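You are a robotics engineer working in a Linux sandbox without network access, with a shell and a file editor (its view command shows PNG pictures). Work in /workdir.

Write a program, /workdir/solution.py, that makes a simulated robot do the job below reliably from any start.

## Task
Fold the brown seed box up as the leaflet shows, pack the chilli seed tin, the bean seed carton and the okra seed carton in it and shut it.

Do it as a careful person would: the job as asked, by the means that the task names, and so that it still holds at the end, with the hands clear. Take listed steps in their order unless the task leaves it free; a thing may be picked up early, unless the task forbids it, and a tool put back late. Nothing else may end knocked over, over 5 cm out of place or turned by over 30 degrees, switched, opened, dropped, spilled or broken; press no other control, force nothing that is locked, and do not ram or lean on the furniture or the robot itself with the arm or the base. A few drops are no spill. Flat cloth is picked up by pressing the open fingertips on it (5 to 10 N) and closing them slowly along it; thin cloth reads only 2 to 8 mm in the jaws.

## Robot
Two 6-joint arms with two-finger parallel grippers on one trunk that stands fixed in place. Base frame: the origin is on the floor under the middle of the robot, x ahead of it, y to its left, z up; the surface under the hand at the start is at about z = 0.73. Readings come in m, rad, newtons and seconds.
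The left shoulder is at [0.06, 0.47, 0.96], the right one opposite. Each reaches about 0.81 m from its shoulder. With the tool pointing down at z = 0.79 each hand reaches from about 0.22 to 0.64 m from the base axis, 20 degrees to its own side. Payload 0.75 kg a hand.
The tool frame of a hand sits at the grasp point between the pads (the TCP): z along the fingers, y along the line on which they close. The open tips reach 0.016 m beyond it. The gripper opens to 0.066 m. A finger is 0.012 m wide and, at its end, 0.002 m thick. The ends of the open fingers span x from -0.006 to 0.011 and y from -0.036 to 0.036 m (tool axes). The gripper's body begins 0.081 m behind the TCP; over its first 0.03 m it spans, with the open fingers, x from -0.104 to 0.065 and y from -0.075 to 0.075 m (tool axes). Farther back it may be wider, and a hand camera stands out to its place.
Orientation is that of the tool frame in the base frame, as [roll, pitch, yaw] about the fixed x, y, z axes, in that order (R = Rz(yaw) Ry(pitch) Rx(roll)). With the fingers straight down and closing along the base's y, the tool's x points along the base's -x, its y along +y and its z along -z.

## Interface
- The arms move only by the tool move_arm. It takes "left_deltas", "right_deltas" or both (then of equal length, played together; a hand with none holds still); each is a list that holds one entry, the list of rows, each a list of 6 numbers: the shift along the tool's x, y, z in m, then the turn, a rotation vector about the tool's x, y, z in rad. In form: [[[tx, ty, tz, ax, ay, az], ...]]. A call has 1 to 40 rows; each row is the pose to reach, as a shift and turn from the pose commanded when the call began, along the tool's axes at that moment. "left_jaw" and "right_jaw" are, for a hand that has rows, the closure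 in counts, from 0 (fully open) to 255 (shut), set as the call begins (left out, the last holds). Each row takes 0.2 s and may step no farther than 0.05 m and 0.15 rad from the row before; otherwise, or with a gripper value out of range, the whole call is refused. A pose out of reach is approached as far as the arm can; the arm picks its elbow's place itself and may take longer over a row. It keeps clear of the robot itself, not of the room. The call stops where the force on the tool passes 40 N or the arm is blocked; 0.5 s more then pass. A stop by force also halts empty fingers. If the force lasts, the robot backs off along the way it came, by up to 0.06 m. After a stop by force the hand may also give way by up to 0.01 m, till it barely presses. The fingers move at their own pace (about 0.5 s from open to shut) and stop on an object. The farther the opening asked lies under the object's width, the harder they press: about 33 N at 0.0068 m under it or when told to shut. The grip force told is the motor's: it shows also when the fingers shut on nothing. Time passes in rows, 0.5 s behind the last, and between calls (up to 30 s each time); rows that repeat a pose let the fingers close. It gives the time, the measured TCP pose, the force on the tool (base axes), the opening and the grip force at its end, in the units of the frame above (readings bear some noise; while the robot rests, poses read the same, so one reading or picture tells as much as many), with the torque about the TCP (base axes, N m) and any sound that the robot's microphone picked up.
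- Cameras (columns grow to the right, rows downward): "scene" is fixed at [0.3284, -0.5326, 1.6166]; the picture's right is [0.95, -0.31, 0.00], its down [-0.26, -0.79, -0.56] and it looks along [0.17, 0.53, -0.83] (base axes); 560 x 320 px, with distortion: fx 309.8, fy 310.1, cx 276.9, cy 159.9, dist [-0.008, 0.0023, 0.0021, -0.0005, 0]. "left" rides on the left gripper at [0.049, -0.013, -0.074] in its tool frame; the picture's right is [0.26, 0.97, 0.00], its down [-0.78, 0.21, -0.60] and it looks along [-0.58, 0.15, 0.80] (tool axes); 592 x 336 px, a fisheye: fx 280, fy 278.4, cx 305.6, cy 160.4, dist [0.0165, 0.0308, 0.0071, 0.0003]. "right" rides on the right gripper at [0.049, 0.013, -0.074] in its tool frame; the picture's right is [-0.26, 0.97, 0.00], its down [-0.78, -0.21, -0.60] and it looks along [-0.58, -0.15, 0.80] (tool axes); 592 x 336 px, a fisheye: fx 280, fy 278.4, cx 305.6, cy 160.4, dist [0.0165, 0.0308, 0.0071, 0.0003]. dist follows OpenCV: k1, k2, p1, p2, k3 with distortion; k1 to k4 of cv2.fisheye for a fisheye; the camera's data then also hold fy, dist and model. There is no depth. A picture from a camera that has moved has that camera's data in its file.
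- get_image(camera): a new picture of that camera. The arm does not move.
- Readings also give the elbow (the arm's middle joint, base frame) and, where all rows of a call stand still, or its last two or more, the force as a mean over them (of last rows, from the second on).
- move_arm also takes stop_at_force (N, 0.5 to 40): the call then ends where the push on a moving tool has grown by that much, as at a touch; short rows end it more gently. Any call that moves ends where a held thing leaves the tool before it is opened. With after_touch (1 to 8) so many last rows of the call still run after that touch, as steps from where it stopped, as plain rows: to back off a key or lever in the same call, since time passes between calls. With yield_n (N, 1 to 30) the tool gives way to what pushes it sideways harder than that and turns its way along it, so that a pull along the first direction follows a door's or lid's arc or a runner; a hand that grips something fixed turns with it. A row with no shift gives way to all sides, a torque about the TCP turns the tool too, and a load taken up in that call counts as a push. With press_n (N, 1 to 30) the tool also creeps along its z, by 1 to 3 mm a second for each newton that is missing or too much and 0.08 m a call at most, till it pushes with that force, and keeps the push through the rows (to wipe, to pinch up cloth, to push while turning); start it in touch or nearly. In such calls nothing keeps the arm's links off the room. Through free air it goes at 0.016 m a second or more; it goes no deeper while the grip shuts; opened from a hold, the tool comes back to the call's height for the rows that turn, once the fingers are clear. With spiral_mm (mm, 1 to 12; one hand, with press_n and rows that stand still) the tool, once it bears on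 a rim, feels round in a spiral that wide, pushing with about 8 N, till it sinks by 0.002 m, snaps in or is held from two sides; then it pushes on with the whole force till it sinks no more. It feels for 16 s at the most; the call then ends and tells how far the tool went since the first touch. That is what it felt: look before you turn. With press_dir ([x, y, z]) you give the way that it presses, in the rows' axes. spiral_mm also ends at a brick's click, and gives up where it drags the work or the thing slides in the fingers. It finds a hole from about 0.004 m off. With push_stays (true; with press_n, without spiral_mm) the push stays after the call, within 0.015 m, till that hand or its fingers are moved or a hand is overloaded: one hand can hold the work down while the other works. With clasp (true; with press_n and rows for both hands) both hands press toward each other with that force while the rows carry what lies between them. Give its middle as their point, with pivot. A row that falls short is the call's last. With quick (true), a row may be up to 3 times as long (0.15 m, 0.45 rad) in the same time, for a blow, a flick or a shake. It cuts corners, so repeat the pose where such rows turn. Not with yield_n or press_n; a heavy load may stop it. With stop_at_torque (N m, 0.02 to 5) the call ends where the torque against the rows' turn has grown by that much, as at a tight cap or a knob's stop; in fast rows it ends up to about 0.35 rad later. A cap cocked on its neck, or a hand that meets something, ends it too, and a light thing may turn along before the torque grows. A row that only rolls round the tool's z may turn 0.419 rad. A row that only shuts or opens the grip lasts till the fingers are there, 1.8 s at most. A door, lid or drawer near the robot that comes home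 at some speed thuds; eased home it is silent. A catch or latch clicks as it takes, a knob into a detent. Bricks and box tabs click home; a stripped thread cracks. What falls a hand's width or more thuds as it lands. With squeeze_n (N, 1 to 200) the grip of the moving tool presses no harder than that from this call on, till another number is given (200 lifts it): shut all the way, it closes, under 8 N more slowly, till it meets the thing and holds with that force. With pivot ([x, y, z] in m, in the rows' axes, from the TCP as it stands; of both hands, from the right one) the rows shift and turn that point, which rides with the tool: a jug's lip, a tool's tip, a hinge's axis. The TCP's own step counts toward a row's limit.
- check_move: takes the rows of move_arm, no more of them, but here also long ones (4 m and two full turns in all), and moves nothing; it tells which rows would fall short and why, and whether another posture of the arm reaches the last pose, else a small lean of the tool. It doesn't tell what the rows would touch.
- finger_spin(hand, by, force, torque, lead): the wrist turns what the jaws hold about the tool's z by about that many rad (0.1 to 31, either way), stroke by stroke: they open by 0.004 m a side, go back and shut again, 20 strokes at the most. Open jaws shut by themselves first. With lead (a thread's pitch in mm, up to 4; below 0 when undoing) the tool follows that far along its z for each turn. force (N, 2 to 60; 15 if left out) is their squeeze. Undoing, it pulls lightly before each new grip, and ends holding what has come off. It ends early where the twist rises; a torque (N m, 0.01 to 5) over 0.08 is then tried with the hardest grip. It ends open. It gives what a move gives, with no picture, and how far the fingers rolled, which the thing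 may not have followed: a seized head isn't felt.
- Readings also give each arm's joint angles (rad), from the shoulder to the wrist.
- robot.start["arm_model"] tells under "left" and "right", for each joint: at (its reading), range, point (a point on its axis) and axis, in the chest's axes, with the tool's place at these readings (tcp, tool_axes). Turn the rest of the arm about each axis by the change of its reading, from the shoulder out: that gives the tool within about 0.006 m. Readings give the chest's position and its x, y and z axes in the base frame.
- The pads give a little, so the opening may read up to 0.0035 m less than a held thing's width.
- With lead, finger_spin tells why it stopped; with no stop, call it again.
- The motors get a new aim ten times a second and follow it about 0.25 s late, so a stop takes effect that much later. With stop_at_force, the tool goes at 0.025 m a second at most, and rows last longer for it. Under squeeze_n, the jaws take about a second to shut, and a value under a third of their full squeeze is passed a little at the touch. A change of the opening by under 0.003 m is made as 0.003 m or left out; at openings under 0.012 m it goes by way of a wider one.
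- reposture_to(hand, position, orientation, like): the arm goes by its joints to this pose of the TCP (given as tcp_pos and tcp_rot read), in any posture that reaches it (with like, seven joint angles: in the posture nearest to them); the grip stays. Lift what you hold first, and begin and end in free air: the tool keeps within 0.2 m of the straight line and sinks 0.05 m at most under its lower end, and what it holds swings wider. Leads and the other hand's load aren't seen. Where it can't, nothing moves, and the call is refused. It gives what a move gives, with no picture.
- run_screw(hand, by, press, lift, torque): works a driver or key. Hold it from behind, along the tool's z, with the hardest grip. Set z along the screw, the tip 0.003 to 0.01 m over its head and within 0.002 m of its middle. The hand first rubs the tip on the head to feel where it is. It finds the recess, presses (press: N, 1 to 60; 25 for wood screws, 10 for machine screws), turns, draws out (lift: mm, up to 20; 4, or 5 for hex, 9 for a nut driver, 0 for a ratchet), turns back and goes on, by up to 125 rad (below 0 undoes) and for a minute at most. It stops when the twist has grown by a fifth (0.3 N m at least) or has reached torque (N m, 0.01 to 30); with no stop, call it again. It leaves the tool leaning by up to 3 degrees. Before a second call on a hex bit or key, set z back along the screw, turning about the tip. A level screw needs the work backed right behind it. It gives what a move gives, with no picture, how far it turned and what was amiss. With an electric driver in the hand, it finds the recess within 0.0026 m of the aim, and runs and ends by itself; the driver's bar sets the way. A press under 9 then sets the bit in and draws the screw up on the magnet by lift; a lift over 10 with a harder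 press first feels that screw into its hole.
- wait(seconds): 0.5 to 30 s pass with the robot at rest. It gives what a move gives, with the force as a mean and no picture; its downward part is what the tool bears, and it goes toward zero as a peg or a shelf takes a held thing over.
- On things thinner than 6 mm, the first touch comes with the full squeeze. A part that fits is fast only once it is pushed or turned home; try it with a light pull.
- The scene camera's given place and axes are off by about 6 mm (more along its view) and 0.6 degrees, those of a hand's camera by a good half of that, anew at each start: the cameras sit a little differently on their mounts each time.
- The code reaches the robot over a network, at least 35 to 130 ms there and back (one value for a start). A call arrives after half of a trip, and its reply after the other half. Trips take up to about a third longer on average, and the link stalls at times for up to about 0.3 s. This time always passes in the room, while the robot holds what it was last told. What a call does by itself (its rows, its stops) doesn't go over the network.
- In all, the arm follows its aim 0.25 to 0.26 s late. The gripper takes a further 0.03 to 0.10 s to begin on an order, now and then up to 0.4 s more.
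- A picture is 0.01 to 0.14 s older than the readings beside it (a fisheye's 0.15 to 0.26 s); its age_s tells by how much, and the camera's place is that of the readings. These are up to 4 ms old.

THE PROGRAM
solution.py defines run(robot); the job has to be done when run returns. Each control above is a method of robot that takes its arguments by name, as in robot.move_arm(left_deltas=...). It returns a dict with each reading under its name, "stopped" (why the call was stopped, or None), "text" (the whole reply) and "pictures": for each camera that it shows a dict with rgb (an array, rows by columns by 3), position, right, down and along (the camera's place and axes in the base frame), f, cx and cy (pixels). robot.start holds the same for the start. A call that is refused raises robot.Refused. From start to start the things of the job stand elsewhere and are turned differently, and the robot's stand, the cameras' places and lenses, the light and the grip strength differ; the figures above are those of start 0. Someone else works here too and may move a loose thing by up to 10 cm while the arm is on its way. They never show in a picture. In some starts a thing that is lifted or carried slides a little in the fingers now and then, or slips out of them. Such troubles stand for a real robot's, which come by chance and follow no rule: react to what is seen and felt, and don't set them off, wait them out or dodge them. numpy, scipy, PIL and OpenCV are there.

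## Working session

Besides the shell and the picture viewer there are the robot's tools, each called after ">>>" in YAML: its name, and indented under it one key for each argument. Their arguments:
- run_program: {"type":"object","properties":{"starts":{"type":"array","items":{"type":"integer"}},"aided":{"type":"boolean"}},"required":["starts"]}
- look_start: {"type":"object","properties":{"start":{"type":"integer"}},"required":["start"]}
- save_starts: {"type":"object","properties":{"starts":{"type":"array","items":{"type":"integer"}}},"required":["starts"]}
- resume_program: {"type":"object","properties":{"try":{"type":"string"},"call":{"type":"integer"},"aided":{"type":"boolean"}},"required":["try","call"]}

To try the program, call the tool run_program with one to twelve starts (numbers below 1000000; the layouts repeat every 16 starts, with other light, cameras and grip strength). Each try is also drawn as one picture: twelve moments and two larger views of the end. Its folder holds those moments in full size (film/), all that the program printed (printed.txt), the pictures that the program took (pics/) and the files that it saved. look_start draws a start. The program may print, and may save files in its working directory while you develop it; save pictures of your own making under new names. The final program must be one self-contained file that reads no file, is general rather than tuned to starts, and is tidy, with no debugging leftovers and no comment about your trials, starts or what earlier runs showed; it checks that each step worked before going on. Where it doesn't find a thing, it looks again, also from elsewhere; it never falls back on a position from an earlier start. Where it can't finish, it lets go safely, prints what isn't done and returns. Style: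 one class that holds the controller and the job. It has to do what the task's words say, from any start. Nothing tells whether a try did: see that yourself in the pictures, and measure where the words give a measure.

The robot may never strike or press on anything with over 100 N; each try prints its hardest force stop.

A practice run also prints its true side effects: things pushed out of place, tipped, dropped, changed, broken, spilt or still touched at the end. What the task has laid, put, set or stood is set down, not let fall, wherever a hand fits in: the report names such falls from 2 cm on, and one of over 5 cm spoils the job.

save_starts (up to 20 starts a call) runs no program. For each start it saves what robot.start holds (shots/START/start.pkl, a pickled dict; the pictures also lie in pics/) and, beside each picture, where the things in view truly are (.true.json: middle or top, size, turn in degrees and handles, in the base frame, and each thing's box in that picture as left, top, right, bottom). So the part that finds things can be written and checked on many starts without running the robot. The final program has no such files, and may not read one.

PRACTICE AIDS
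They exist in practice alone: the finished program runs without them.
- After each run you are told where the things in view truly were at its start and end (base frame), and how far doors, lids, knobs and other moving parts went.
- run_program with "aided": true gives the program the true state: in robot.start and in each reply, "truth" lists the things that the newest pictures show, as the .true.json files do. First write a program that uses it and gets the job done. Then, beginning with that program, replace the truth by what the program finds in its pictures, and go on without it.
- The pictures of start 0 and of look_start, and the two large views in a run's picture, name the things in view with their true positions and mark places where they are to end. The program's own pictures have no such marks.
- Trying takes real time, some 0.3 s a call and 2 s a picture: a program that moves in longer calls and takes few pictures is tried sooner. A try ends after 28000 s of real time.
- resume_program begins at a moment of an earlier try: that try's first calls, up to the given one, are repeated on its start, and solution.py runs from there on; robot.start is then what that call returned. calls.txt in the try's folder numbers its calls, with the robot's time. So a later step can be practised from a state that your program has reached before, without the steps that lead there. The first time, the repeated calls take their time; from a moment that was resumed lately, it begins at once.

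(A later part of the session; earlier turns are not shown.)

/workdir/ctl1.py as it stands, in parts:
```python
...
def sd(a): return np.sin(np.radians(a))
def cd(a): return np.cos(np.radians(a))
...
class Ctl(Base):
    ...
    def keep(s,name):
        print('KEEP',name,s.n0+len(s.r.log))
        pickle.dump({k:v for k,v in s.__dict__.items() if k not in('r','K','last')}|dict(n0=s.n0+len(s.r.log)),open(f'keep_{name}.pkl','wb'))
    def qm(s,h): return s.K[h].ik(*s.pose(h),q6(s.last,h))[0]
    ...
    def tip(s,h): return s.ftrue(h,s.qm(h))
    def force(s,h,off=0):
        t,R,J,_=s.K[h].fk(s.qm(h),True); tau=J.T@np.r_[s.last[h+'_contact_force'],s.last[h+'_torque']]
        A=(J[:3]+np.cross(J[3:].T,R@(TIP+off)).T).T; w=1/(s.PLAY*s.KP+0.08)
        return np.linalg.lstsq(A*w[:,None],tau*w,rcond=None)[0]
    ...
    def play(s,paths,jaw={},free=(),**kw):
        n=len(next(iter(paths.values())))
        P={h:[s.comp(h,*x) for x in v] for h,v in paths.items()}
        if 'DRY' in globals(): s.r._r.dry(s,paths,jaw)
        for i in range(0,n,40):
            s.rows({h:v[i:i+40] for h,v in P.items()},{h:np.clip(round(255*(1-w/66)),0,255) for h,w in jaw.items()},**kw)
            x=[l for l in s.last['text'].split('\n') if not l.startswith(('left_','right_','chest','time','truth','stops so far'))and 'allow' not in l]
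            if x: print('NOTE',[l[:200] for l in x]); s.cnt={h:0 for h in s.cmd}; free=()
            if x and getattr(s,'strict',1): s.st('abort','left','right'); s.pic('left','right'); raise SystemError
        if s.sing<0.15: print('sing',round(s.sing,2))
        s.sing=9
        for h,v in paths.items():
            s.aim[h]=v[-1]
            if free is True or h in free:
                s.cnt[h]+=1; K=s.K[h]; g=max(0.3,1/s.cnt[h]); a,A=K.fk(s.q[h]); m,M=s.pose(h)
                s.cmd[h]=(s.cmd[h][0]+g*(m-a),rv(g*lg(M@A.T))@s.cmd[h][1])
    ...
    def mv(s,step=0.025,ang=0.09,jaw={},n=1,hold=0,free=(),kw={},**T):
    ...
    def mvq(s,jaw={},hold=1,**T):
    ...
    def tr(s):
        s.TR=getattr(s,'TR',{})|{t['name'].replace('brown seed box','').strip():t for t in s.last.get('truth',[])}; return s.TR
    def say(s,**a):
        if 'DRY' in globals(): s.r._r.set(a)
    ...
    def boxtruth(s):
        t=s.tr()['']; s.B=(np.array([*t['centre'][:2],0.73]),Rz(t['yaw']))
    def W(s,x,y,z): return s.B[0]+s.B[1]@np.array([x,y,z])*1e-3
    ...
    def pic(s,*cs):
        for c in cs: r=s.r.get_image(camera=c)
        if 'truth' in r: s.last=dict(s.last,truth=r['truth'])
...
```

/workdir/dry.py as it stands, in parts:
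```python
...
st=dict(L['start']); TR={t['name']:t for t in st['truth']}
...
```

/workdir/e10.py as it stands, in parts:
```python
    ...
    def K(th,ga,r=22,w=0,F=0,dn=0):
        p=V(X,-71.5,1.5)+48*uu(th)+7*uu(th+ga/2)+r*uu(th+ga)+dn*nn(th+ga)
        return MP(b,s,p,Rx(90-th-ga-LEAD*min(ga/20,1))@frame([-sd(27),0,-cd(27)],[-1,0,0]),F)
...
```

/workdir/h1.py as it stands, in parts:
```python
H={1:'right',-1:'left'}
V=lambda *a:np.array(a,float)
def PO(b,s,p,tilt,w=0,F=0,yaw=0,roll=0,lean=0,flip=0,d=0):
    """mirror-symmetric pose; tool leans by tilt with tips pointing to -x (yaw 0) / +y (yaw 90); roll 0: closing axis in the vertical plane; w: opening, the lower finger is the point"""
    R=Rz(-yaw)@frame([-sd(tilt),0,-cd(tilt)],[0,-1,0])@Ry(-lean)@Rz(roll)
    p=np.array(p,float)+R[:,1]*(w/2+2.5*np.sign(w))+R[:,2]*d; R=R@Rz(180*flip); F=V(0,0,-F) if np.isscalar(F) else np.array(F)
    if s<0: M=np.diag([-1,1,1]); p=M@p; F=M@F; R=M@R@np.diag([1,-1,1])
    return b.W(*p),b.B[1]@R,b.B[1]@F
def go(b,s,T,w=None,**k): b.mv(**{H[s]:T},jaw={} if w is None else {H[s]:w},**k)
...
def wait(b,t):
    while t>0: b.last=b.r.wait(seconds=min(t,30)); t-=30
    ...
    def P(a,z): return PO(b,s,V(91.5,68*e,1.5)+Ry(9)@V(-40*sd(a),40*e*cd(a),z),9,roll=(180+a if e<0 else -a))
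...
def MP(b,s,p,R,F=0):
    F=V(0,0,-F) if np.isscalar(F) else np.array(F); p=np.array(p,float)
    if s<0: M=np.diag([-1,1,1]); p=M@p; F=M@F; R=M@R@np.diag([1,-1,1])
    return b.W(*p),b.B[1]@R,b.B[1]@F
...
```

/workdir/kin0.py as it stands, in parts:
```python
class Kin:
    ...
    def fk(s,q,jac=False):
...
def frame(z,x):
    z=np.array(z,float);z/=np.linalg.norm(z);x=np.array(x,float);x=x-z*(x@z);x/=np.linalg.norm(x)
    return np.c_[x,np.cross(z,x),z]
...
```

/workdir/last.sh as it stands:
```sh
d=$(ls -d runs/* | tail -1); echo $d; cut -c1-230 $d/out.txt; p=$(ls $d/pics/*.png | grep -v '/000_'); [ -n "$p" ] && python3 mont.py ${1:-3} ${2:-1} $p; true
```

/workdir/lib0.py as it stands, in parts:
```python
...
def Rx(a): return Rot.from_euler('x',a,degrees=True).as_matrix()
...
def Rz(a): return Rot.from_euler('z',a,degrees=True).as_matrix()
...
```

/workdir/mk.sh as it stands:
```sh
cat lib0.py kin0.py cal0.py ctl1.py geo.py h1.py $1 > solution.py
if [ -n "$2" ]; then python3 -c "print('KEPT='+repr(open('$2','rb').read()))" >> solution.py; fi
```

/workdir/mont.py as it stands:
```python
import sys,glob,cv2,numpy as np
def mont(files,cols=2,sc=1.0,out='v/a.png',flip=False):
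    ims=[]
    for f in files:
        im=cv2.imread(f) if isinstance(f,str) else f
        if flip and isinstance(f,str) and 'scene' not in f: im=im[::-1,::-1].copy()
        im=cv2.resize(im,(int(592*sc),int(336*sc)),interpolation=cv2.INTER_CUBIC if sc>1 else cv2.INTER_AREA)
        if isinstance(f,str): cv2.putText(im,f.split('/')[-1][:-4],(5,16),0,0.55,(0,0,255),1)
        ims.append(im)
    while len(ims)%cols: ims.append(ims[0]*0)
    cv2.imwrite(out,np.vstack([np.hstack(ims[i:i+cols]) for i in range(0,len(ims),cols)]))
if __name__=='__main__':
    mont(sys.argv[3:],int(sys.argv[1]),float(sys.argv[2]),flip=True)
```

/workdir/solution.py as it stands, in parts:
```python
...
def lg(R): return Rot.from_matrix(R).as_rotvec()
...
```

```bash
cd /workdir && sh last.sh 3 0.9
```

```text
runs/030_start14
up #107 | l 1.7,-70.5,80.9 e -0,-2,1 F -5,-11,4 w39.9 | box 0,-1,2 y-108 t0 fw=75 iw=2 lbe=86 lfe=87 ls=81 rbe=86 rfe=87 rlw=4 rs=82 wt=2
pinch #108 | l 1.9,-85.5,77.9 e -0,-1,1 F 6,10,0 w1.9 | box 0,-1,2 y-108 t0 fw=79 lbe=86 lfe=87 ls=81 rbe=86 rfe=87 rlw=4 rs=82 wt=1
c #109 | l 1.6,-103.9,70.8 e -0,-9,-2 F -3,-5,2 w2.1 | box 0,-1,4 y-108 t2 bw=2 fw=47 iw=35 lbe=86 lfe=87 ls=81 rbe=86 rfe=87 rlw=4 rs=82 wt=14
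c #110 | l 1.2,-105.6,60.9 e -1,-3,-2 F -3,-5,2 w2.1 | box 0,-1,3 y-108 t1 bw=1 fw=38 iw=56 lbe=86 lfe=87 ls=81 rbe=86 rfe=87 rlw=4 rs=82 wt=13
c #111 | l 1.0,-91.8,49.6 e -1,-3,-3 F -7,-15,7 w1.9 | box 0,-1,2 y-108 t0 fw=41 iw=98 lbe=86 lfe=87 ls=81 rbe=86 rfe=87 rlw=4 rs=82 wt=11
w #112 | l 1.2,-91.6,49.4 e -1,-3,-3 F -5,-10,6 w1.9 | box 0,-1,2 y-108 t0 fw=41 iw=100 lbe=86 lfe=87 ls=81 rbe=86 rfe=87 rlw=4 rs=82 wt=10
back #113 | l 1.4,-98.0,65.4 e -1,0,0 F 6,13,0 w1.9 | box 0,-1,2 y-108 t0 fw=49 iw=62 lbe=86 lfe=87 ls=81 rbe=86 rfe=87 rlw=4 rs=82 wt=2
rest #114 | l 1.7,-84.9,106.1 e -0,0,0 F 2,2,-8 w24.8 | box 0,-1,2 y-108 t0 fw=48 iw=57 lbe=86 lfe=87 ls=81 rbe=86 rfe=87 rlw=4 rs=82 wt=1
KEEP a 115
```

```bash
cd /workdir && cat > e11.py <<'E'
def exp(b):
    b.boxtruth()
    s=-1;h=H[s];o=H[-s]; X=10
    nn=lambda a:V(0,sd(a),cd(a)); uu=lambda a:V(0,-cd(a),sd(a))
    def S(th,ga,r=32,off=0,N=None):
        wt=np.interp(ga,[58,90,130,180],[1,10,12,70]); a=th+ga; lean=np.interp(a,[100,180,270],[20,10,-20]); N=np.interp(a,[105,150,270],[0,4,8]) if N is None else N
        p=V(X,-71.5,1.5)+48*uu(th)+7*uu(th+wt)+r*uu(a)-nn(a)*(off+1.5+4.9*abs(sd(a+lean)))
        return PO(b,s,p,15,0,N*nn(a)+uu(a)*np.interp(a,[150,200,250,270],[0,3,3,0]),lean=lean)
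    b.mvq(**{h:PO(b,s,(X,-125,115),15,lean=20)[:2]},jaw={h:0}); go(b,s,S(48,58,off=18),free=(h,),hold=1)
    go(b,s,[S(t,58+(t-48)*.2) for t in range(48,89,5)]); b.st('up',h)
    for g0,g1 in ((66,90),(90,115),(115,135),(135,150),(150,165),(165,180),(180,195)):
        go(b,s,[S(89,x) for x in np.linspace(g0,g1,7)]); b.st(f'g{g1}',h)
    b.pic(h,o)
    b.keep('b')
    go(b,s,[S(89,170,N=0),PO(b,s,(X,-30,30),15,lean=-20),PO(b,s,(X,-10,80),15,lean=-20)],n=4); b.st('off',h); b.pic(h)
    b.keep('c')
E
sh mk.sh e11.py runs/030_start14/keep_a.pkl && python3 dry.py runs/030_start14 | tr '\n' ' '
```

```text
     l[f+:iw f-:iw] -- up -- g90 -- g115 -- g135 -- g150 -- g165 -- g180 -- g195 KEEP b 127 -- off KEEP c 129  
```

>>> resume_program:
  try: "runs/030_start14"
  call: 158
  aided: true

```text
start 14: the program ran to its end; ended at 537 s after 14 calls; force stops 0; side effects: seed box back is still touched; picture: runs/031_start14/film.png
truly, at the start (base frame, m): brown seed box middle [0.358, -0.017, 0.731], turned -88.0 degrees; chilli seed tin middle [0.395, 0.308, 0.74], turned -80.0 degrees; brown seed box inside top [0.359, -0.017, 0.733], turned -88.0 degrees; bean seed carton middle [0.352, -0.334, 0.74], turned -68.0 degrees; okra seed carton middle [0.45, -0.311, 0.74], turned -93.0 degrees; brown seed box left front ear middle [0.257, 0.096, 0.731], turned to -0.0 degrees (shut 90.0, open 0.0); brown seed box front wall middle [0.262, -0.02, 0.731], turned to -0.0 degrees (shut 90.0, open 0.0); brown seed box left side middle [0.354, 0.099, 0.731], turned to 0.0 degrees (shut 90.0, open 0.0); brown seed box wall top middle [0.234, -0.021, 0.731], turned to -0.0 degrees (shut 90.0, open 0.0); brown seed box inner wall middle [0.208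, -0.021, 0.731], turned to -0.0 degrees (shut 90.0, open 0.0); brown seed box left back ear middle [0.449, 0.101, 0.731], turned to 0.0 degrees (shut 90.0, open 0.0); brown seed box right side middle [0.361, -0.133, 0.731], turned to 0.0 degrees (shut 90.0, open 0.0); brown seed box back wall middle [0.453, -0.014, 0.731], turned to -0.0 degrees (shut 90.0, open 0.0); brown seed box right front ear middle [0.264, -0.135, 0.731], turned to -0.0 degrees (shut 90.0, open 0.0); brown seed box right back ear middle [0.456, -0.13, 0.731], turned to 0.0 degrees (shut 90.0, open 0.0); brown seed box left lid wing middle [0.544, 0.093, 0.731], turned to 0.0 degrees (shut 90.0, open 0.0)
truly, at the end (base frame, m): brown seed box middle [0.354, 0.043, 0.732], turned -104.0 degrees; chilli seed tin middle [0.395, 0.308, 0.74], turned -80.0 degrees; brown seed box inside top [0.356, 0.042, 0.733], turned -104.0 degrees; bean seed carton middle [0.352, -0.334, 0.74], turned -68.0 degrees; okra seed carton middle [0.45, -0.311, 0.74], turned -93.0 degrees; brown seed box right back ear middle [0.405, -0.04, 0.759], turned to 86.4 degrees (shut 90.0, open 0.0); brown seed box right lid wing middle [0.512, -0.106, 0.733], turned to 3.7 degrees (shut 90.0, open 0.0); brown seed box back wall middle [0.447, 0.019, 0.731], turned to -0.0 degrees (shut 90.0, open 0.0); brown seed box left back ear middle [0.439, 0.092, 0.759], turned to 86.0 degrees (shut 90.0, open 0.0); brown seed box left side middle [0.378, 0.135, 0.755], turned to 82.0 degrees (shut 90.0, open 0.0); brown seed box inner wall middle [0.269, 0.064, 0.791], turned to 72.7 degrees (shut 90.0, open 0.0); brown seed box right side middle [0.331, -0.049, 0.755], turned to 82.6 degrees (shut 90.0, open 0.0); brown seed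 box lid middle [0.535, -0.003, 0.732], turned to 0.1 degrees (shut 90.0, open 0.0); brown seed box left front ear middle [0.303, 0.124, 0.759], turned to 86.6 degrees (shut 90.0, open 0.0); brown seed box front wall middle [0.27, 0.064, 0.75], turned to 51.0 degrees (shut 90.0, open 0.0); brown seed box right front ear middle [0.27, -0.004, 0.759], turned to 86.7 degrees (shut 90.0, open 0.0)
truly, parts that move: brown seed box left front ear turns from 90 (shut) to 0 (open) degrees: -0 at the start, -0 to 89.6 on the way, 86.6 at the end; brown seed box front wall turns from 90 (shut) to 0 (open) degrees: -0 at the start, -0 to 90.2 on the way, 51 at the end; brown seed box left side turns from 90 (shut) to 0 (open) degrees: 0 at the start, 0 to 86.6 on the way, 82 at the end; brown seed box wall top turns from 90 (shut) to 0 (open) degrees: -0 at the start, -0 to 30.1 on the way, 11.9 at the end; brown seed box inner wall turns from 90 (shut) to 0 (open) degrees: -0 at the start, -0 to 125.1 on the way, 72.7 at the end; brown seed box left back ear turns from 90 (shut) to 0 (open) degrees: 0 at the start, 0 to 86.1 on the way, 86 at the end; brown seed box right side turns from 90 (shut) to 0 (open) degrees: 0 at the start, 0 to 86.6 on the way, 82.6 at the end; brown seed box back wall turns from 90 (shut) to 0 (open) degrees: -0 at the start, -0.1 to 1.8 on the way, -0 at the end
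```

```bash
cd /workdir && sh last.sh 3 0.9
```

```text
runs/031_start14
up #118 | l -11.0,-47.4,70.8 e -1,-2,-2 F -7,-11,4 w0.0 | box 0,0,2 y-108 t0 fw=84 iw=69 lbe=86 lfe=88 ls=81 rbe=86 rfe=88 rlw=4 rs=82 wt=3
g90 #119 | l -11.0,-39.9,58.7 e -1,-1,-1 F -5,-10,4 w0.0 | box 0,0,2 y-108 t0 fw=88 iw=86 lbe=86 lfe=89 ls=81 rbe=86 rfe=89 rlw=4 rs=82 wt=6
g115 #120 | l -10.8,-40.1,47.3 e -1,0,1 F -5,-9,7 w0.0 | box 0,0,2 y-108 t0 fw=89 iw=106 lbe=86 lfe=89 ls=82 rbe=86 rfe=89 rlw=4 rs=82 wt=8
g135 #121 | l -10.6,-41.1,42.2 e -1,3,5 F -5,-3,12 w0.0 | box 0,0,1 y-108 t0 fw=90 iw=113 lbe=86 lfe=90 ls=83 rbe=86 rfe=90 rlw=4 rs=83 wt=10
g150 #122 | l -10.5,-43.0,39.1 e -0,4,9 F -1,2,12 w0.0 | box 0,0,1 y-108 t0 fw=90 iw=116 lbe=86 lfe=90 ls=84 rbe=86 rfe=90 rlw=4 rs=84 wt=14
g165 #123 | l -10.0,-47.6,36.2 e 0,5,12 F -2,4,11 w0.0 | box -0,-3,1 y-107 t0 fw=90 iw=119 lbe=86 lfe=90 ls=85 rbe=86 rfe=90 rlw=4 rs=85 wt=18
g180 #124 | l -8.1,-56.0,32.7 e 2,3,13 F -1,4,8 w0.0 | box 1,-8,2 y-106 t0 fw=90 iw=120 lbe=86 lfe=90 ls=86 rbe=86 rfe=90 rlw=4 rs=86 wt=26
g195 #125 | l -8.5,-64.6,33.5 e 1,3,14 F 7,23,-1 w0.0 | box 1,-13,2 y-105 t0 fw=90 iw=125 lbe=86 lfe=90 ls=87 rbe=86 rfe=90 rlw=4 rs=87 wt=30
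KEEP b 127
off #128 | l -11.5,-10.5,79.9 e -1,-1,-0 F 1,0,-7 w0.0 | box 3,-15,2 y-104 t0 fw=51 iw=73 lbe=86 lfe=87 ls=82 rbe=86 rfe=87 rlw=4 rs=83 wt=12
KEEP c 129
```

```bash
cd /workdir && cat > e11.py <<'E'
def exp(b):
    b.boxtruth()
    s=-1;h=H[s];o=H[-s]; X=10
    Q=lambda z,F=0:PO(b,-s,(45,100,z),28,0,F,0)
    p,R=b.tip(o); go(b,-s,[(p,R),(p+V(0,0,.006),R)],n=2); go(b,-s,Q(20),free=(o,),hold=1); go(b,-s,[Q(3),Q(3,25)],n=2); b.boxtruth()
    nn=lambda a:V(0,sd(a),cd(a)); uu=lambda a:V(0,-cd(a),sd(a))
    def S(th,ga,r=34,off=0,N=None):
        wt=np.interp(ga,[85,110,130,180],[12,18,25,75]); a=th+ga; lean=np.interp(a,[100,180,270],[20,10,-20]); N=np.interp(a,[135,180,210,240],[0,3,8,12]) if N is None else N
        p=V(X,-71.5,1.5)+48*uu(th)+7*uu(th+wt)+r*uu(a)-nn(a)*(off+1.5+4.9*abs(sd(a+lean)))
        return PO(b,s,p,15,0,N*nn(a)+uu(a)*np.interp(a,[150,200,250,270],[0,3,5,5]),lean=lean)
    b.mvq(**{h:PO(b,s,(X,-40,115),15,lean=20)[:2]},jaw={h:0}); go(b,s,[PO(b,s,(X,-100,115),15,lean=20),S(51,85,off=18)],free=(h,),hold=1)
    go(b,s,[S(t,85+(t-51)*.3) for t in range(51,89,4)]); b.st('up',h)
    for g0,g1 in ((96,115),(115,130),(130,140),(140,150),(150,160),(160,170),(170,180),(180,190)):
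        T=[S(89,x) for x in np.linspace(g0,g1,7)]
        b.mv(**{h:T,o:[Q(3,V(0,-(t[2]@b.B[1])[1]*.6,-25)) for t in T]}); b.st(f'g{g1}',h); print(b.force(h)@b.B[1])
    b.pic(h,o)
    b.keep('b')
    go(b,s,[S(89,170,N=0),PO(b,s,(X,-30,30),15,lean=-20),PO(b,s,(X,-10,80),15,lean=-20)],n=4); b.st('off',h); b.pic(h)
    b.keep('c')
E
sh mk.sh e11.py runs/031_start14/keep_c.pkl && python3 dry.py runs/031_start14 | tr '\n' ' '
```

```text
     r[f+:bw f+:l f-:bw f-:l]       GAP 28      r[f+:bw f-:bw]      l[f+:iw f-:iw] -- up      r[f+:bw f-:bw] -- g115 [ 1.8442  1.1593 -7.4355]      r[f+:bw f-:bw] -- g130 [ 1.8016  1.1096 -7.3072]      r[f+:bw f-:bw] -- g140 [ 1.7828  1.0871 -7.2554]      r[f+:bw f-:bw] -- g150 [ 1.7695  1.0693 -7.2232]      r[f+:bw f-:bw] -- g160 [ 1.76    1.0544 -7.2051]      r[f+:bw f-:bw] -- g170 [ 1.7534  1.0413 -7.1968]      r[f+:bw f-:bw] -- g180 [ 1.7489  1.0293 -7.1952]      r[f+:bw f-:bw] -- g190 [ 1.7527  1.0239 -7.2048] KEEP b 145 -- off KEEP c 147  
```

>>> resume_program:
  try: "runs/031_start14"
  call: 172
  aided: true

```text
start 14: the program ran to its end; ended at 568 s after 18 calls; force stops 0; side effects: seed box back is still touched; picture: runs/032_start14/film.png
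truly, at the start (base frame, m): brown seed box middle [0.358, -0.017, 0.731], turned -88.0 degrees; chilli seed tin middle [0.395, 0.308, 0.74], turned -80.0 degrees; brown seed box inside top [0.359, -0.017, 0.733], turned -88.0 degrees; bean seed carton middle [0.352, -0.334, 0.74], turned -68.0 degrees; okra seed carton middle [0.45, -0.311, 0.74], turned -93.0 degrees; brown seed box left front ear middle [0.257, 0.096, 0.731], turned to -0.0 degrees (shut 90.0, open 0.0); brown seed box front wall middle [0.262, -0.02, 0.731], turned to -0.0 degrees (shut 90.0, open 0.0); brown seed box left side middle [0.354, 0.099, 0.731], turned to 0.0 degrees (shut 90.0, open 0.0); brown seed box wall top middle [0.234, -0.021, 0.731], turned to -0.0 degrees (shut 90.0, open 0.0); brown seed box inner wall middle [0.208, -0.021, 0.731], turned to -0.0 degrees (shut 90.0, open 0.0); brown seed box left back ear middle [0.449, 0.101, 0.731], turned to 0.0 degrees (shut 90.0, open 0.0); brown seed box right side middle [0.361, -0.133, 0.731], turned to 0.0 degrees (shut 90.0, open 0.0); brown seed box back wall middle [0.453, -0.014, 0.731], turned to -0.0 degrees (shut 90.0, open 0.0); brown seed box right front ear middle [0.264, -0.135, 0.731], turned to -0.0 degrees (shut 90.0, open 0.0); brown seed box right back ear middle [0.456, -0.13, 0.731], turned to 0.0 degrees (shut 90.0, open 0.0); brown seed box left lid wing middle [0.544, 0.093, 0.731], turned to 0.0 degrees (shut 90.0, open 0.0)
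truly, at the end (base frame, m): brown seed box middle [0.326, 0.016, 0.732], turned -90.0 degrees; chilli seed tin middle [0.395, 0.308, 0.74], turned -80.0 degrees; brown seed box inside top [0.328, 0.016, 0.733], turned -90.0 degrees; bean seed carton middle [0.352, -0.334, 0.74], turned -68.0 degrees; okra seed carton middle [0.45, -0.311, 0.74], turned -93.0 degrees; brown seed box right back ear middle [0.395, -0.053, 0.759], turned to 86.2 degrees (shut 90.0, open 0.0); brown seed box back wall middle [0.422, 0.015, 0.731], turned to -0.0 degrees (shut 90.0, open 0.0); brown seed box left back ear middle [0.396, 0.083, 0.759], turned to 85.7 degrees (shut 90.0, open 0.0); brown seed box left side middle [0.326, 0.111, 0.755], turned to 82.0 degrees (shut 90.0, open 0.0); brown seed box right lid wing middle [0.514, -0.09, 0.733], turned to 3.7 degrees (shut 90.0, open 0.0); brown seed box lid middle [0.512, 0.015, 0.731], turned to 0.0 degrees (shut 90.0, open 0.0); brown seed box right side middle [0.325, -0.079, 0.755], turned to 82.6 degrees (shut 90.0, open 0.0); brown seed box left front ear middle [0.256, 0.082, 0.759], turned to 86.6 degrees (shut 90.0, open 0.0); brown seed box inner wall middle [0.242, 0.016, 0.789], turned to 76.1 degrees (shut 90.0, open 0.0); brown seed box front wall middle [0.239, 0.016, 0.751], turned to 51.8 degrees (shut 90.0, open 0.0); brown seed box right front ear middle [0.256, -0.05, 0.759], turned to 86.7 degrees (shut 90.0, open 0.0)
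truly, parts that move: brown seed box left front ear turns from 90 (shut) to 0 (open) degrees: -0 at the start, -0 to 90.1 on the way, 86.6 at the end; brown seed box front wall turns from 90 (shut) to 0 (open) degrees: -0 at the start, -0 to 90.7 on the way, 51.8 at the end; brown seed box left side turns from 90 (shut) to 0 (open) degrees: 0 at the start, 0 to 90.3 on the way, 82 at the end; brown seed box wall top turns from 90 (shut) to 0 (open) degrees: -0 at the start, -0 to 38.8 on the way, 19.2 at the end; brown seed box inner wall turns from 90 (shut) to 0 (open) degrees: -0 at the start, -0 to 131.6 on the way, 76.1 at the end; brown seed box left back ear turns from 90 (shut) to 0 (open) degrees: 0 at the start, 0 to 86.1 on the way, 85.7 at the end; brown seed box right side turns from 90 (shut) to 0 (open) degrees: 0 at the start, 0 to 90.3 on the way, 82.6 at the end; brown seed box back wall turns from 90 (shut) to 0 (open) degrees: -0 at the start, -0.1 to -0 on the way, -0 at the end
```

```bash
cd /workdir && sh last.sh 3 0.9
```

```text
runs/032_start14
up #135 | l -10.7,-39.6,55.0 e -1,-1,-2 F -7,-11,4 w0.0 | box 1,0,1 y-104 t0 fw=76 iw=91 lbe=86 lfe=87 ls=82 rbe=86 rfe=87 rlw=4 rs=82 wt=12
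g115 #136 | l -10.2,-36.6,46.1 e -0,1,0 F -3,-5,8 w0.0 | box 3,-2,1 y-105 t0 fw=80 iw=100 lbe=86 lfe=89 ls=86 rbe=86 rfe=88 rlw=4 rs=85 wt=12
[-2.0217 -3.2071  6.8121]
g130 #137 | l -9.8,-37.6,40.2 e 0,3,2 F -0,2,10 w0.0 | box 3,-2,1 y-106 t0 fw=81 iw=107 lbe=86 lfe=89 ls=87 rbe=86 rfe=88 rlw=4 rs=87 wt=12
[1.2188 3.362  8.1681]
g140 #138 | l -11.4,-41.4,33.7 e -1,1,1 F -2,3,9 w0.0 | box 3,-3,1 y-106 t0 fw=84 iw=117 lbe=86 lfe=89 ls=89 rbe=86 rfe=89 rlw=4 rs=89 wt=12
[-0.7917  5.1462  6.0741]
g150 #139 | l -11.5,-45.6,31.2 e -1,-0,3 F -0,7,10 w0.0 | box 2,-6,1 y-105 t0 fw=86 iw=122 lbe=86 lfe=89 ls=90 rbe=86 rfe=89 rlw=4 rs=90 wt=12
[0.8841 8.4628 7.0688]
g160 #140 | l -17.1,-59.1,18.3 e -7,-10,-6 F -6,1,5 w0.0 | box 7,-10,1 y-103 t0 fw=91 iw=132 lbe=86 lfe=90 ls=90 rbe=86 rfe=90 rlw=4 rs=90 wt=12
[-4.4929  2.4347  1.9895]
g170 #141 | l -17.5,-68.4,14.6 e -7,-15,-6 F -6,-3,4 w0.0 | box 14,-15,2 y-99 t0 fw=91 iw=129 lbe=86 lfe=90 ls=90 rbe=86 rfe=90 rlw=4 rs=90 wt=12
[-5.1249 -1.6005  1.2117]
g180 #142 | l -16.0,-76.9,12.9 e -6,-18,-5 F -8,-4,4 w0.0 | box 22,-19,2 y-94 t0 fw=91 iw=129 lbe=86 lfe=90 ls=90 rbe=86 rfe=90 rlw=4 rs=90 wt=12
[-6.7169 -2.9171  1.8267]
g190 #143 | l -14.9,-84.2,15.1 e -5,-20,-2 F 6,17,-5 w0.0 | box 31,-21,2 y-91 t0 fw=91 iw=128 lbe=86 lfe=90 ls=90 rbe=86 rfe=90 rlw=4 rs=90 wt=12
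[ 4.5149 14.5011 -4.5706]
KEEP b 145
off #146 | l -11.4,-10.8,79.2 e -1,-1,-1 F 0,-1,-7 w0.0 | box 32,-20,2 y-90 t0 fw=52 iw=76 lbe=86 lfe=90 ls=82 rbe=86 rfe=87 rlw=4 rs=83 wt=19
KEEP c 147
```

```bash
cd /workdir && cat > lg.py <<'E'
"""print both tips in the true box frame for every call of a run: lg.py dir [from to]"""
import sys,pickle,numpy as np
G={}; exec(open(sys.argv[1]+'/solution.py').read(),G)
L=pickle.load(open(sys.argv[1]+'/log.pkl','rb'))
class R: start=L['start']; log=[]
b=G['Ctl'](R())
a,c=(int(sys.argv[2]),int(sys.argv[3])) if len(sys.argv)>2 else (0,999)
for i,(n,_,o) in enumerate(L['log']):
    if n=='get_image': continue
    b.last=o; b.boxtruth()
    if a<=i<=c: print(i,b.B[0][:2],b.TR['']['yaw'],*[f"{h[0]} {((b.tip(h)[0]-b.B[0])@b.B[1]*1e3).round(1)} W{(b.tip(h)[0][:2]*1e3).round()} F{(b.force(h)@b.B[1]).round()}" for h in('left','right')])
E
python3 lg.py runs/032_start14 4 14
```

```text
4 [0.353 0.041] -104.0 l [-12.1 -96.7  84.1] W[262.  76.] F[-8. -9.  5.] r [45.8 98.9  2.6] W[438. -27.] F[-4.  2. 21.]
5 [0.353 0.041] -104.0 l [-11.7 -39.9  55. ] W[317.  62.] F[-5. -9.  2.] r [45.8 98.9  2.6] W[438. -27.] F[-4.  2. 22.]
6 [0.35 0.04] -105.0 l [-12.3 -34.4  46.1] W[320.  61.] F[-2. -3.  7.] r [46.5 99.2  2.6] W[434. -31.] F[-12.   7.  16.]
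7 [0.35 0.04] -106.0 l [-11.3 -35.6  40.2] W[319.  61.] F[1. 3. 8.] r [44.9 99.6  2.7] W[433. -31.] F[-11.   4.  16.]
8 [0.349 0.04 ] -106.0 l [-13.  -38.5  33.7] W[316.  63.] F[-1.  5.  6.] r [ 44.6 100.1   2.6] W[433. -30.] F[-10.   1.  14.]
9 [0.347 0.041] -105.0 l [-13.2 -40.3  31.2] W[312.  64.] F[1. 8. 7.] r [45.8 98.8  2.7] W[431. -29.] F[-5. -4. 13.]
10 [0.342 0.038] -103.0 l [-24.5 -49.   18.3] W[300.  73.] F[-4.  3.  2.] r [ 45.3 101.2   2.5] W[430. -29.] F[-6. -4. 20.]
11 [0.335 0.032] -99.0 l [-36.1 -50.4  14.6] W[291.  76.] F[-5. -1.  1.] r [ 46.4 104.8   2.7] W[431. -30.] F[-2. -7. 16.]
12 [0.329 0.025] -94.0 l [-47.8 -50.2  12.9] W[282.  76.] F[-7. -2.  2.] r [ 48.2 106.2   2.7] W[432. -30.] F[-1. -9. 15.]
13 [0.325 0.017] -91.0 l [-59.  -51.2  15.1] W[275.  77.] F[ 8. 13. -5.] r [ 46.7 108.7   2.8] W[433. -32.] F[-2. -8. 16.]
```

```bash
cd /workdir && cat > e12.py <<'E'
def exp(b):
    b.boxtruth()
    b.mvq(**{H[s]:PO(b,s,(120,0,100),25)[:2] for s in H},jaw=dict(left=0,right=0))
    h='right'; S=b.K[h].pt[1]
    def drag(tag,p,z,R,w,N,D=.02):
        p=b.W(*p,z); r=(p-S)*[1,1,0]; L=np.linalg.norm(r); P=lambda d,dz=0:p-r+Rz(np.degrees(d/L))@r+V(0,0,dz); t=np.cross([0,0,1],r/L)
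        RR=lambda d:Rz(np.degrees(d/L))@R
        b.mv(right=(P(0,.02),R),jaw={h:w},free=(h,),hold=1); b.mv(right=[(P(0),R),(P(0),R,N)],n=2); o=[]
        for d,sg in((D*.7,1),(D,1),(D*.3,-1),(0,-1)):
            b.mv(right=(P(d),RR(d),V(0,0,-N)+sg*t*.3*N),step=.003); c=V(*b.tr()['']['centre'])
            _,_,J,_=b.K[h].fk(b.qm(h),True); tau=J.T@np.r_[b.last[h+'_contact_force'],b.last[h+'_torque']]
            o.append(f"T{tau[0]/L:.1f} N{b.force(h)[2]:.0f} tip{(b.tip(h)[0]-p)@t*1e3:.0f} box{(c-b.B[0])@t*1e3:.0f}")
        b.mv(right=[(P(0),R),(P(0,.006),R),(P(0,.02),R)],n=2); print(tag,N,' | '.join(o)); b.boxtruth()
    O={'vert':PO(b,1,(0,0,0),0)[1],'tilt20':PO(b,1,(0,0,0),20)[1],'lean15':PO(b,1,(0,0,0),15,roll=-90)[1]}
    drag('air',(165,0),10,O['tilt20'],0,0)
    drag('table',(175,0),0,O['tilt20'],0,15)
    for N in (10,20): drag('free',(20,40),3,O['tilt20'],0,N)
    Q=lambda z,F=0:PO(b,-1,(120,-30,z),25,0,F)
    go(b,-1,Q(15),free=True,hold=1); go(b,-1,[Q(3),Q(3,30)],n=2)
    for k in O: drag(k,(20,90),3,O[k],0,12)
    drag('openlean',(20,90),3,O['lean15'],30,12)
E
sh mk.sh e12.py && python3 dry.py runs/007_start14 0 | grep -v '^  ' | cut -c1-100 | tail -3;  python3 dry.py runs/007_start14 0 | grep -c 'GAP\|BODY'
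```

```text
lean15 12 T-0.6 N0 tip14 box0 | T-0.6 N0 tip20 box0 | T-0.5 N0 tip6 box0 | T-0.5 N0 tip-0 box0
openlean 12 T-0.6 N0 tip14 box0 | T-0.6 N0 tip20 box0 | T-0.5 N0 tip6 box0 | T-0.5 N0 tip-0 box0

0
```

>>> run_program:
  starts: [14]
  aided: true

```text
start 14: the program ran to its end; ended at 87 s after 59 calls; force stops 0; side effects: seed box left side is still touched; picture: runs/033_start14/film.png
truly, at the start (base frame, m): brown seed box middle [0.358, -0.017, 0.731], turned -88.0 degrees; chilli seed tin middle [0.395, 0.308, 0.74], turned -80.0 degrees; brown seed box inside top [0.359, -0.017, 0.733], turned -88.0 degrees; bean seed carton middle [0.352, -0.334, 0.74], turned -68.0 degrees; okra seed carton middle [0.45, -0.311, 0.74], turned -93.0 degrees; brown seed box left front ear middle [0.257, 0.096, 0.731], turned to -0.0 degrees (shut 90.0, open 0.0); brown seed box front wall middle [0.262, -0.02, 0.731], turned to -0.0 degrees (shut 90.0, open 0.0); brown seed box left side middle [0.354, 0.099, 0.731], turned to 0.0 degrees (shut 90.0, open 0.0); brown seed box wall top middle [0.234, -0.021, 0.731], turned to -0.0 degrees (shut 90.0, open 0.0); brown seed box inner wall middle [0.208, -0.021, 0.731], turned to -0.0 degrees (shut 90.0, open 0.0); brown seed box left back ear middle [0.449, 0.101, 0.731], turned to 0.0 degrees (shut 90.0, open 0.0); brown seed box right side middle [0.361, -0.133, 0.731], turned to 0.0 degrees (shut 90.0, open 0.0); brown seed box back wall middle [0.453, -0.014, 0.731], turned to -0.0 degrees (shut 90.0, open 0.0); brown seed box right front ear middle [0.264, -0.135, 0.731], turned to -0.0 degrees (shut 90.0, open 0.0); brown seed box right back ear middle [0.456, -0.13, 0.731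], turned to 0.0 degrees (shut 90.0, open 0.0); brown seed box left lid wing middle [0.544, 0.093, 0.731], turned to 0.0 degrees (shut 90.0, open 0.0)
truly, at the end (base frame, m): brown seed box middle [0.353, -0.013, 0.732], turned -88.0 degrees; chilli seed tin middle [0.395, 0.308, 0.74], turned -80.0 degrees; brown seed box inside top [0.354, -0.013, 0.733], turned -88.0 degrees; bean seed carton middle [0.352, -0.334, 0.74], turned -68.0 degrees; okra seed carton middle [0.45, -0.311, 0.74], turned -93.0 degrees; brown seed box left side middle [0.348, 0.103, 0.731], turned to -0.1 degrees (shut 90.0, open 0.0); brown seed box back wall middle [0.448, -0.009, 0.732], turned to -0.0 degrees (shut 90.0, open 0.0); brown seed box left front ear middle [0.251, 0.099, 0.732], turned to 0.5 degrees (shut 90.0, open 0.0); brown seed box right back ear middle [0.452, -0.125, 0.732], turned to 0.0 degrees (shut 90.0, open 0.0); brown seed box lid middle [0.539, -0.006, 0.732], turned to 0.0 degrees (shut 90.0, open 0.0); brown seed box left back ear middle [0.443, 0.106, 0.732], turned to 0.5 degrees (shut 90.0, open 0.0); brown seed box right side middle [0.357, -0.128, 0.732], turned to 0.0 degrees (shut 90.0, open 0.0); brown seed box right lid wing middle [0.546, -0.111, 0.732], turned to 0.0 degrees (shut 90.0, open 0.0); brown seed box front wall middle [0.257, -0.016, 0.732], turned to 0.1 degrees (shut 90.0, open 0.0); brown seed box wall top middle [0.229, -0.017, 0.732], turned to 0.0 degrees (shut 90.0, open 0.0); brown seed box left lid wing middle [0.538, 0.099, 0.732], turned to 0.0 degrees (shut 90.0, open 0.0)
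truly, parts that move: brown seed box left front ear turns from 90 (shut) to 0 (open) degrees: -0 at the start, -0 to 0.5 on the way, 0.5 at the end; brown seed box front wall turns from 90 (shut) to 0 (open) degrees: -0 at the start, -0 to 0.1 on the way, 0.1 at the end; brown seed box left side turns from 90 (shut) to 0 (open) degrees: 0 at the start, -0.1 to 0 on the way, -0.1 at the end; brown seed box wall top turns from 90 (shut) to 0 (open) degrees: -0 at the start, -0 to -0 on the way, 0 at the end; brown seed box inner wall turns from 90 (shut) to 0 (open) degrees: -0 at the start, -0 to -0 on the way, -0 at the end; brown seed box left back ear turns from 90 (shut) to 0 (open) degrees: 0 at the start, 0 to 0.5 on the way, 0.5 at the end; brown seed box right side turns from 90 (shut) to 0 (open) degrees: 0 at the start, 0 to 0 on the way, 0 at the end; brown seed box back wall turns from 90 (shut) to 0 (open) degrees: -0 at the start, -0 to -0 on the way, -0 at the end
```

```bash
cd /workdir && sh last.sh 3 0.9
```

```text
runs/033_start14
air 0 T0.7 N3 tip13 box0 | T0.5 N2 tip20 box0 | T1.8 N-1 tip6 box0 | T-0.1 N3 tip0 box0
table 15 T-19.4 N25 tip-1 box0 | T-21.0 N26 tip1 box0 | T0.9 N26 tip2 box0 | T7.5 N14 tip2 box0
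free 10 T-5.7 N11 tip7 box6 | T-6.8 N16 tip14 box13 | T5.4 N12 tip11 box11 | T5.2 N10 tip6 box6
free 20 T-11.2 N23 tip5 box6 | T-11.9 N24 tip12 box12 | T8.8 N20 tip12 box12 | T11.0 N21 tip8 box7
vert 12 T-11.2 N12 tip-0 box-1 | T-11.3 N15 tip-0 box-1 | T2.6 N12 tip-0 box-1 | T3.7 N9 tip-0 box-1
tilt20 12 T-9.3 N13 tip0 box0 | T-10.2 N15 tip4 box0 | T3.5 N17 tip8 box0 | T6.7 N10 tip8 box0
lean15 12 T-10.0 N15 tip0 box0 | T-12.4 N17 tip0 box0 | T1.2 N14 tip0 box0 | T3.6 N12 tip0 box0
openlean 12 T-9.4 N12 tip0 box0 | T-11.1 N15 tip3 box0 | T3.8 N12 tip7 box0 | T7.4 N10 tip7 box0
```

```bash
cd /workdir && ls runs/032_start14/film | head -20 | tr '\n' ' '; python3 mont.py 2 1.2 $(ls runs/032_start14/pics/*.png | tail -3) $(ls runs/032_start14/film/* | sed -n 10p)
```

```text
00_512s.png 01_512s.png 02_539s.png 03_539s.png 04_539s.png 05_539s.png 06_568s.png 07_568s.png 08_568s.png 09_568s.png 10_568s.png 11_568s.png 
```

View /workdir/v/a.png

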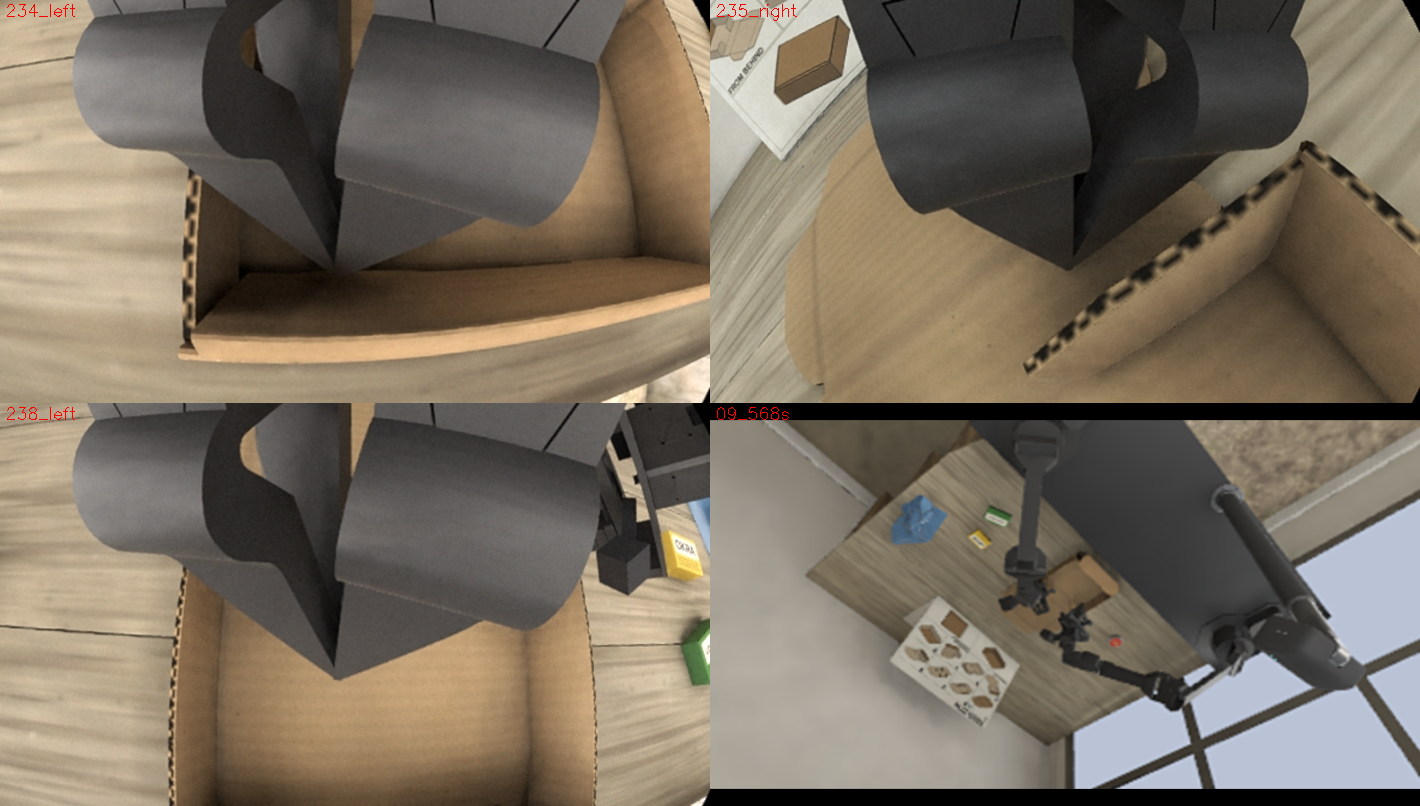

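```bash
cd /workdir && cat >> h1.py <<'E'
nn=lambda a:V(0,sd(a),cd(a)); uu=lambda a:V(0,-cd(a),sd(a))
def rehold(b,s,Q,N,z=80):
    p,R=b.tip(H[s]); R=b.aim[H[s]][1]
    go(b,s,[(p,R),(p+V(0,0,.006),R),(V(*p[:2],.73+z*1e-3),R),Q(z)],n=2); go(b,s,Q(20),0,free=(H[s],),hold=1); go(b,s,[Q(3),Q(3,N)],n=2); b.boxtruth()
E
cat > e10.py <<'E'
def exp(b):
    b.boxtruth()
    s=-1;h=H[s];o=H[-s]; X=-2
    rehold(b,-s,lambda z,F=0:PO(b,-s,(70,112,z),28,0,F,20),20)
    def K(th,wt,iw=0,r=-4,F=0,dn=0):
        p=V(X,-71.5,1.5)+48*uu(th)+7*uu(th+wt)+r*uu(th+wt+iw)+dn*nn(th+wt+iw)
        return MP(b,s,p,Rx(90-th-wt-iw-6*min((wt+iw)/20,1))@frame([-sd(27),0,-cd(27)],[-1,0,0]),F)
    R0=K(80,0)[1]
    go(b,s,(b.W(-X,-135,110),R0),40); go(b,s,(b.W(-X,-135,64),R0),free=(h,),hold=1)
    go(b,s,K(80,0,r=22,dn=17),step=.01); b.say(fw=80)
    go(b,s,K(80,0,r=22),0,n=3,hold=3); b.pic('scene',h); b.st('pinch',h)
    go(b,s,[K(80-38*min(1,t*1.6),0,50*t,22,F=-6*min(1,2*t)*nn(80-38*min(1,t*1.6))) for t in np.linspace(0,1,8)]); b.st('c3',h)
    go(b,s,[K(42+38*t,0,50-50*t,22) for t in np.linspace(0,1,8)])
    go(b,s,[K(80,0,r=22),K(80,0)],16,n=3); b.st('slid',h); go(b,s,K(80,0),0,n=4); b.st('deep',h)
    for t0,t1 in((0,.3),(.3,.6),(.6,1)):
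        th=lambda t:np.interp(t,[.25,.7],[80,48])
        go(b,s,[K(th(t),98*t) for t in np.linspace(t0,t1,8)]); b.say(fw=th(t1),wt=98*t1); b.st('c',h)
    wait(b,5); b.st('w',h)
    go(b,s,[K(48,98-48*t) for t in np.linspace(0,1,8)]); b.say(fw=48,wt=56)
    go(b,s,[K(48,50),K(48,50,r=65)],25,n=4); b.pic('scene',h); b.st('rest',h)
    b.keep('a')
    Q=lambda z,F=0:PO(b,-s,(50,15,z),22,0,F); X=25
    go(b,s,PO(b,s,(X+30,-110,115),15,roll=90)); rehold(b,-s,Q,22)
    def S(th,ga,r=32,off=0,N=None):
        wt=min(ga,90); a=th+ga; lean=np.interp(a,[100,180,270],[20,10,-20]); N=np.interp(a,[105,150,200,270],[0,4,8,7]) if N is None else N
        p=V(X,-71.5,1.5)+48*uu(th)+7*uu(th+wt)+r*uu(a)-nn(a)*(off+1.5+4.9*abs(sd(a+lean)))
        return PO(b,s,p,15,0,N*nn(a)+uu(a)*np.interp(a,[150,180,250,270],[0,3,3,0]),lean=lean)
    b.mvq(**{h:PO(b,s,(X,-125,115),15,lean=20)[:2]},jaw={h:0}); go(b,s,S(48,58,off=18),free=(h,),hold=1)
    go(b,s,[S(t,58+(t-48)*.3) for t in range(48,89,5)]); b.st('up',h)
    for g0,g1 in ((70,85),(85,100),(100,120),(120,140),(140,160),(160,172),(172,184)):
        go(b,s,[S(89,x) for x in np.linspace(g0,g1,7)]); b.st(f'g{g1}',h)
    b.pic(h)
    b.keep('b')
    go(b,s,[S(89,170,N=0),PO(b,s,(X,-30,30),15,lean=-20),PO(b,s,(X,-10,80),15,lean=-20)],n=4); b.st('off',h); b.pic(h)
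    b.keep('c')
E
sed -i "s/if x and getattr(s,'strict',1):/if any('sound' not in l and 'heard' not in l and 'click' not in l for l in x) and getattr(s,'strict',1):/" ctl1.py
sh mk.sh e10.py runs/028_start14/keep_b.pkl && python3 dry.py runs/028_start14 | tr '\n' ' '
```

```text
     r[f+:b f-:b]      r[f+:bw f-:bw]      l[f+:iw]      l[f+:iw f-:iw] -- pinch      l[f+:iw f-:iw] -- c3      l[f+:iw f-:iw] -- slid      l[f+:fw f+:iw f+:wt f-:fw f-:iw f-:wt] -- deep      l[f+:fw f+:iw f+:wt f-:fw f-:iw f-:wt] -- c      l[f+:fw f+:iw f+:wt f-:fw f-:iw f-:wt mount:iw] -- c      l[dummy:ls f+:fw f+:iw f+:wt f-:fw f-:iw f-:wt rail:z] -- c -- w      l[dummy:ls f+:fw f+:iw f+:wt f-:fw f-:iw f-:wt rail:z] -- rest KEEP a 122      r[f+:bw f-:bw]      r[f+:b f-:b f-:rs]      l[f+:iw f-:iw] -- up -- g85 -- g100       GAP 30 -- g120       GAP 24 -- g140       GAP 18 -- g160       GAP 16 -- g172       GAP 16 -- g184 KEEP b 137       GAP 16 -- off KEEP c 139  
```

>>> resume_program:
  try: "runs/028_start14"
  call: 144
  aided: true

```text
start 14: the program ran to its end; ended at 553 s after 38 calls; force stops 0; side effects: seed box is still touched; picture: runs/034_start14/film.png
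truly, at the start (base frame, m): brown seed box middle [0.358, -0.017, 0.731], turned -88.0 degrees; chilli seed tin middle [0.395, 0.308, 0.74], turned -80.0 degrees; brown seed box inside top [0.359, -0.017, 0.733], turned -88.0 degrees; bean seed carton middle [0.352, -0.334, 0.74], turned -68.0 degrees; okra seed carton middle [0.45, -0.311, 0.74], turned -93.0 degrees; brown seed box left front ear middle [0.257, 0.096, 0.731], turned to -0.0 degrees (shut 90.0, open 0.0); brown seed box front wall middle [0.262, -0.02, 0.731], turned to -0.0 degrees (shut 90.0, open 0.0); brown seed box left side middle [0.354, 0.099, 0.731], turned to 0.0 degrees (shut 90.0, open 0.0); brown seed box wall top middle [0.234, -0.021, 0.731], turned to -0.0 degrees (shut 90.0, open 0.0); brown seed box inner wall middle [0.208, -0.021, 0.731], turned to -0.0 degrees (shut 90.0, open 0.0); brown seed box left back ear middle [0.449, 0.101, 0.731], turned to 0.0 degrees (shut 90.0, open 0.0); brown seed box right side middle [0.361, -0.133, 0.731], turned to 0.0 degrees (shut 90.0, open 0.0); brown seed box back wall middle [0.453, -0.014, 0.731], turned to -0.0 degrees (shut 90.0, open 0.0); brown seed box right front ear middle [0.264, -0.135, 0.731], turned to -0.0 degrees (shut 90.0, open 0.0); brown seed box right back ear middle [0.456, -0.13, 0.731], turned to 0.0 degrees (shut 90.0, open 0.0); brown seed box left lid wing middle [0.544, 0.093, 0.731], turned to 0.0 degrees (shut 90.0, open 0.0)
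truly, at the end (base frame, m): brown seed box middle [0.369, 0.03, 0.731], turned -108.0 degrees; chilli seed tin middle [0.395, 0.308, 0.74], turned -80.0 degrees; brown seed box inside top [0.371, 0.029, 0.733], turned -108.0 degrees; bean seed carton middle [0.352, -0.334, 0.74], turned -68.0 degrees; okra seed carton middle [0.45, -0.311, 0.74], turned -93.0 degrees; brown seed box right side middle [0.34, -0.06, 0.755], turned to 82.6 degrees (shut 90.0, open 0.0); brown seed box inner wall middle [0.294, 0.054, 0.783], turned to 61.5 degrees (shut 90.0, open 0.0); brown seed box left side middle [0.398, 0.12, 0.755], turned to 82.0 degrees (shut 90.0, open 0.0); brown seed box right front ear middle [0.283, -0.011, 0.759], turned to 86.6 degrees (shut 90.0, open 0.0); brown seed box left front ear middle [0.323, 0.114, 0.759], turned to 86.5 degrees (shut 90.0, open 0.0); brown seed box back wall middle [0.46, 0.001, 0.732], turned to 0.1 degrees (shut 90.0, open 0.0); brown seed box left back ear middle [0.457, 0.073, 0.759], turned to 86.0 degrees (shut 90.0, open 0.0); brown seed box wall top middle [0.272, 0.061, 0.772], turned to 48.1 degrees (shut 90.0, open 0.0); brown seed box front wall middle [0.286, 0.057, 0.75], turned to 50.3 degrees (shut 90.0, open 0.0); brown seed box lid middle [0.547, -0.027, 0.732], turned to -0.1 degrees (shut 90.0, open 0.0); brown seed box right lid wing middle [0.517, -0.128, 0.733], turned to 3.7 degrees (shut 90.0, open 0.0)
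truly, parts that move: brown seed box left front ear turns from 90 (shut) to 0 (open) degrees: -0 at the start, -0 to 101.8 on the way, 86.5 at the end; brown seed box front wall turns from 90 (shut) to 0 (open) degrees: -0 at the start, -0 to 89.4 on the way, 50.3 at the end; brown seed box left side turns from 90 (shut) to 0 (open) degrees: 0 at the start, 0 to 87.5 on the way, 82 at the end; brown seed box wall top turns from 90 (shut) to 0 (open) degrees: -0 at the start, -3.9 to 83.5 on the way, 48.1 at the end; brown seed box inner wall turns from 90 (shut) to 0 (open) degrees: -0 at the start, -0.1 to 109.2 on the way, 61.5 at the end; brown seed box left back ear turns from 90 (shut) to 0 (open) degrees: 0 at the start, 0 to 86.1 on the way, 86 at the end; brown seed box right side turns from 90 (shut) to 0 (open) degrees: 0 at the start, 0 to 87.2 on the way, 82.6 at the end; brown seed box back wall turns from 90 (shut) to 0 (open) degrees: -0 at the start, -0.1 to 1 on the way, 0.1 at the end
```

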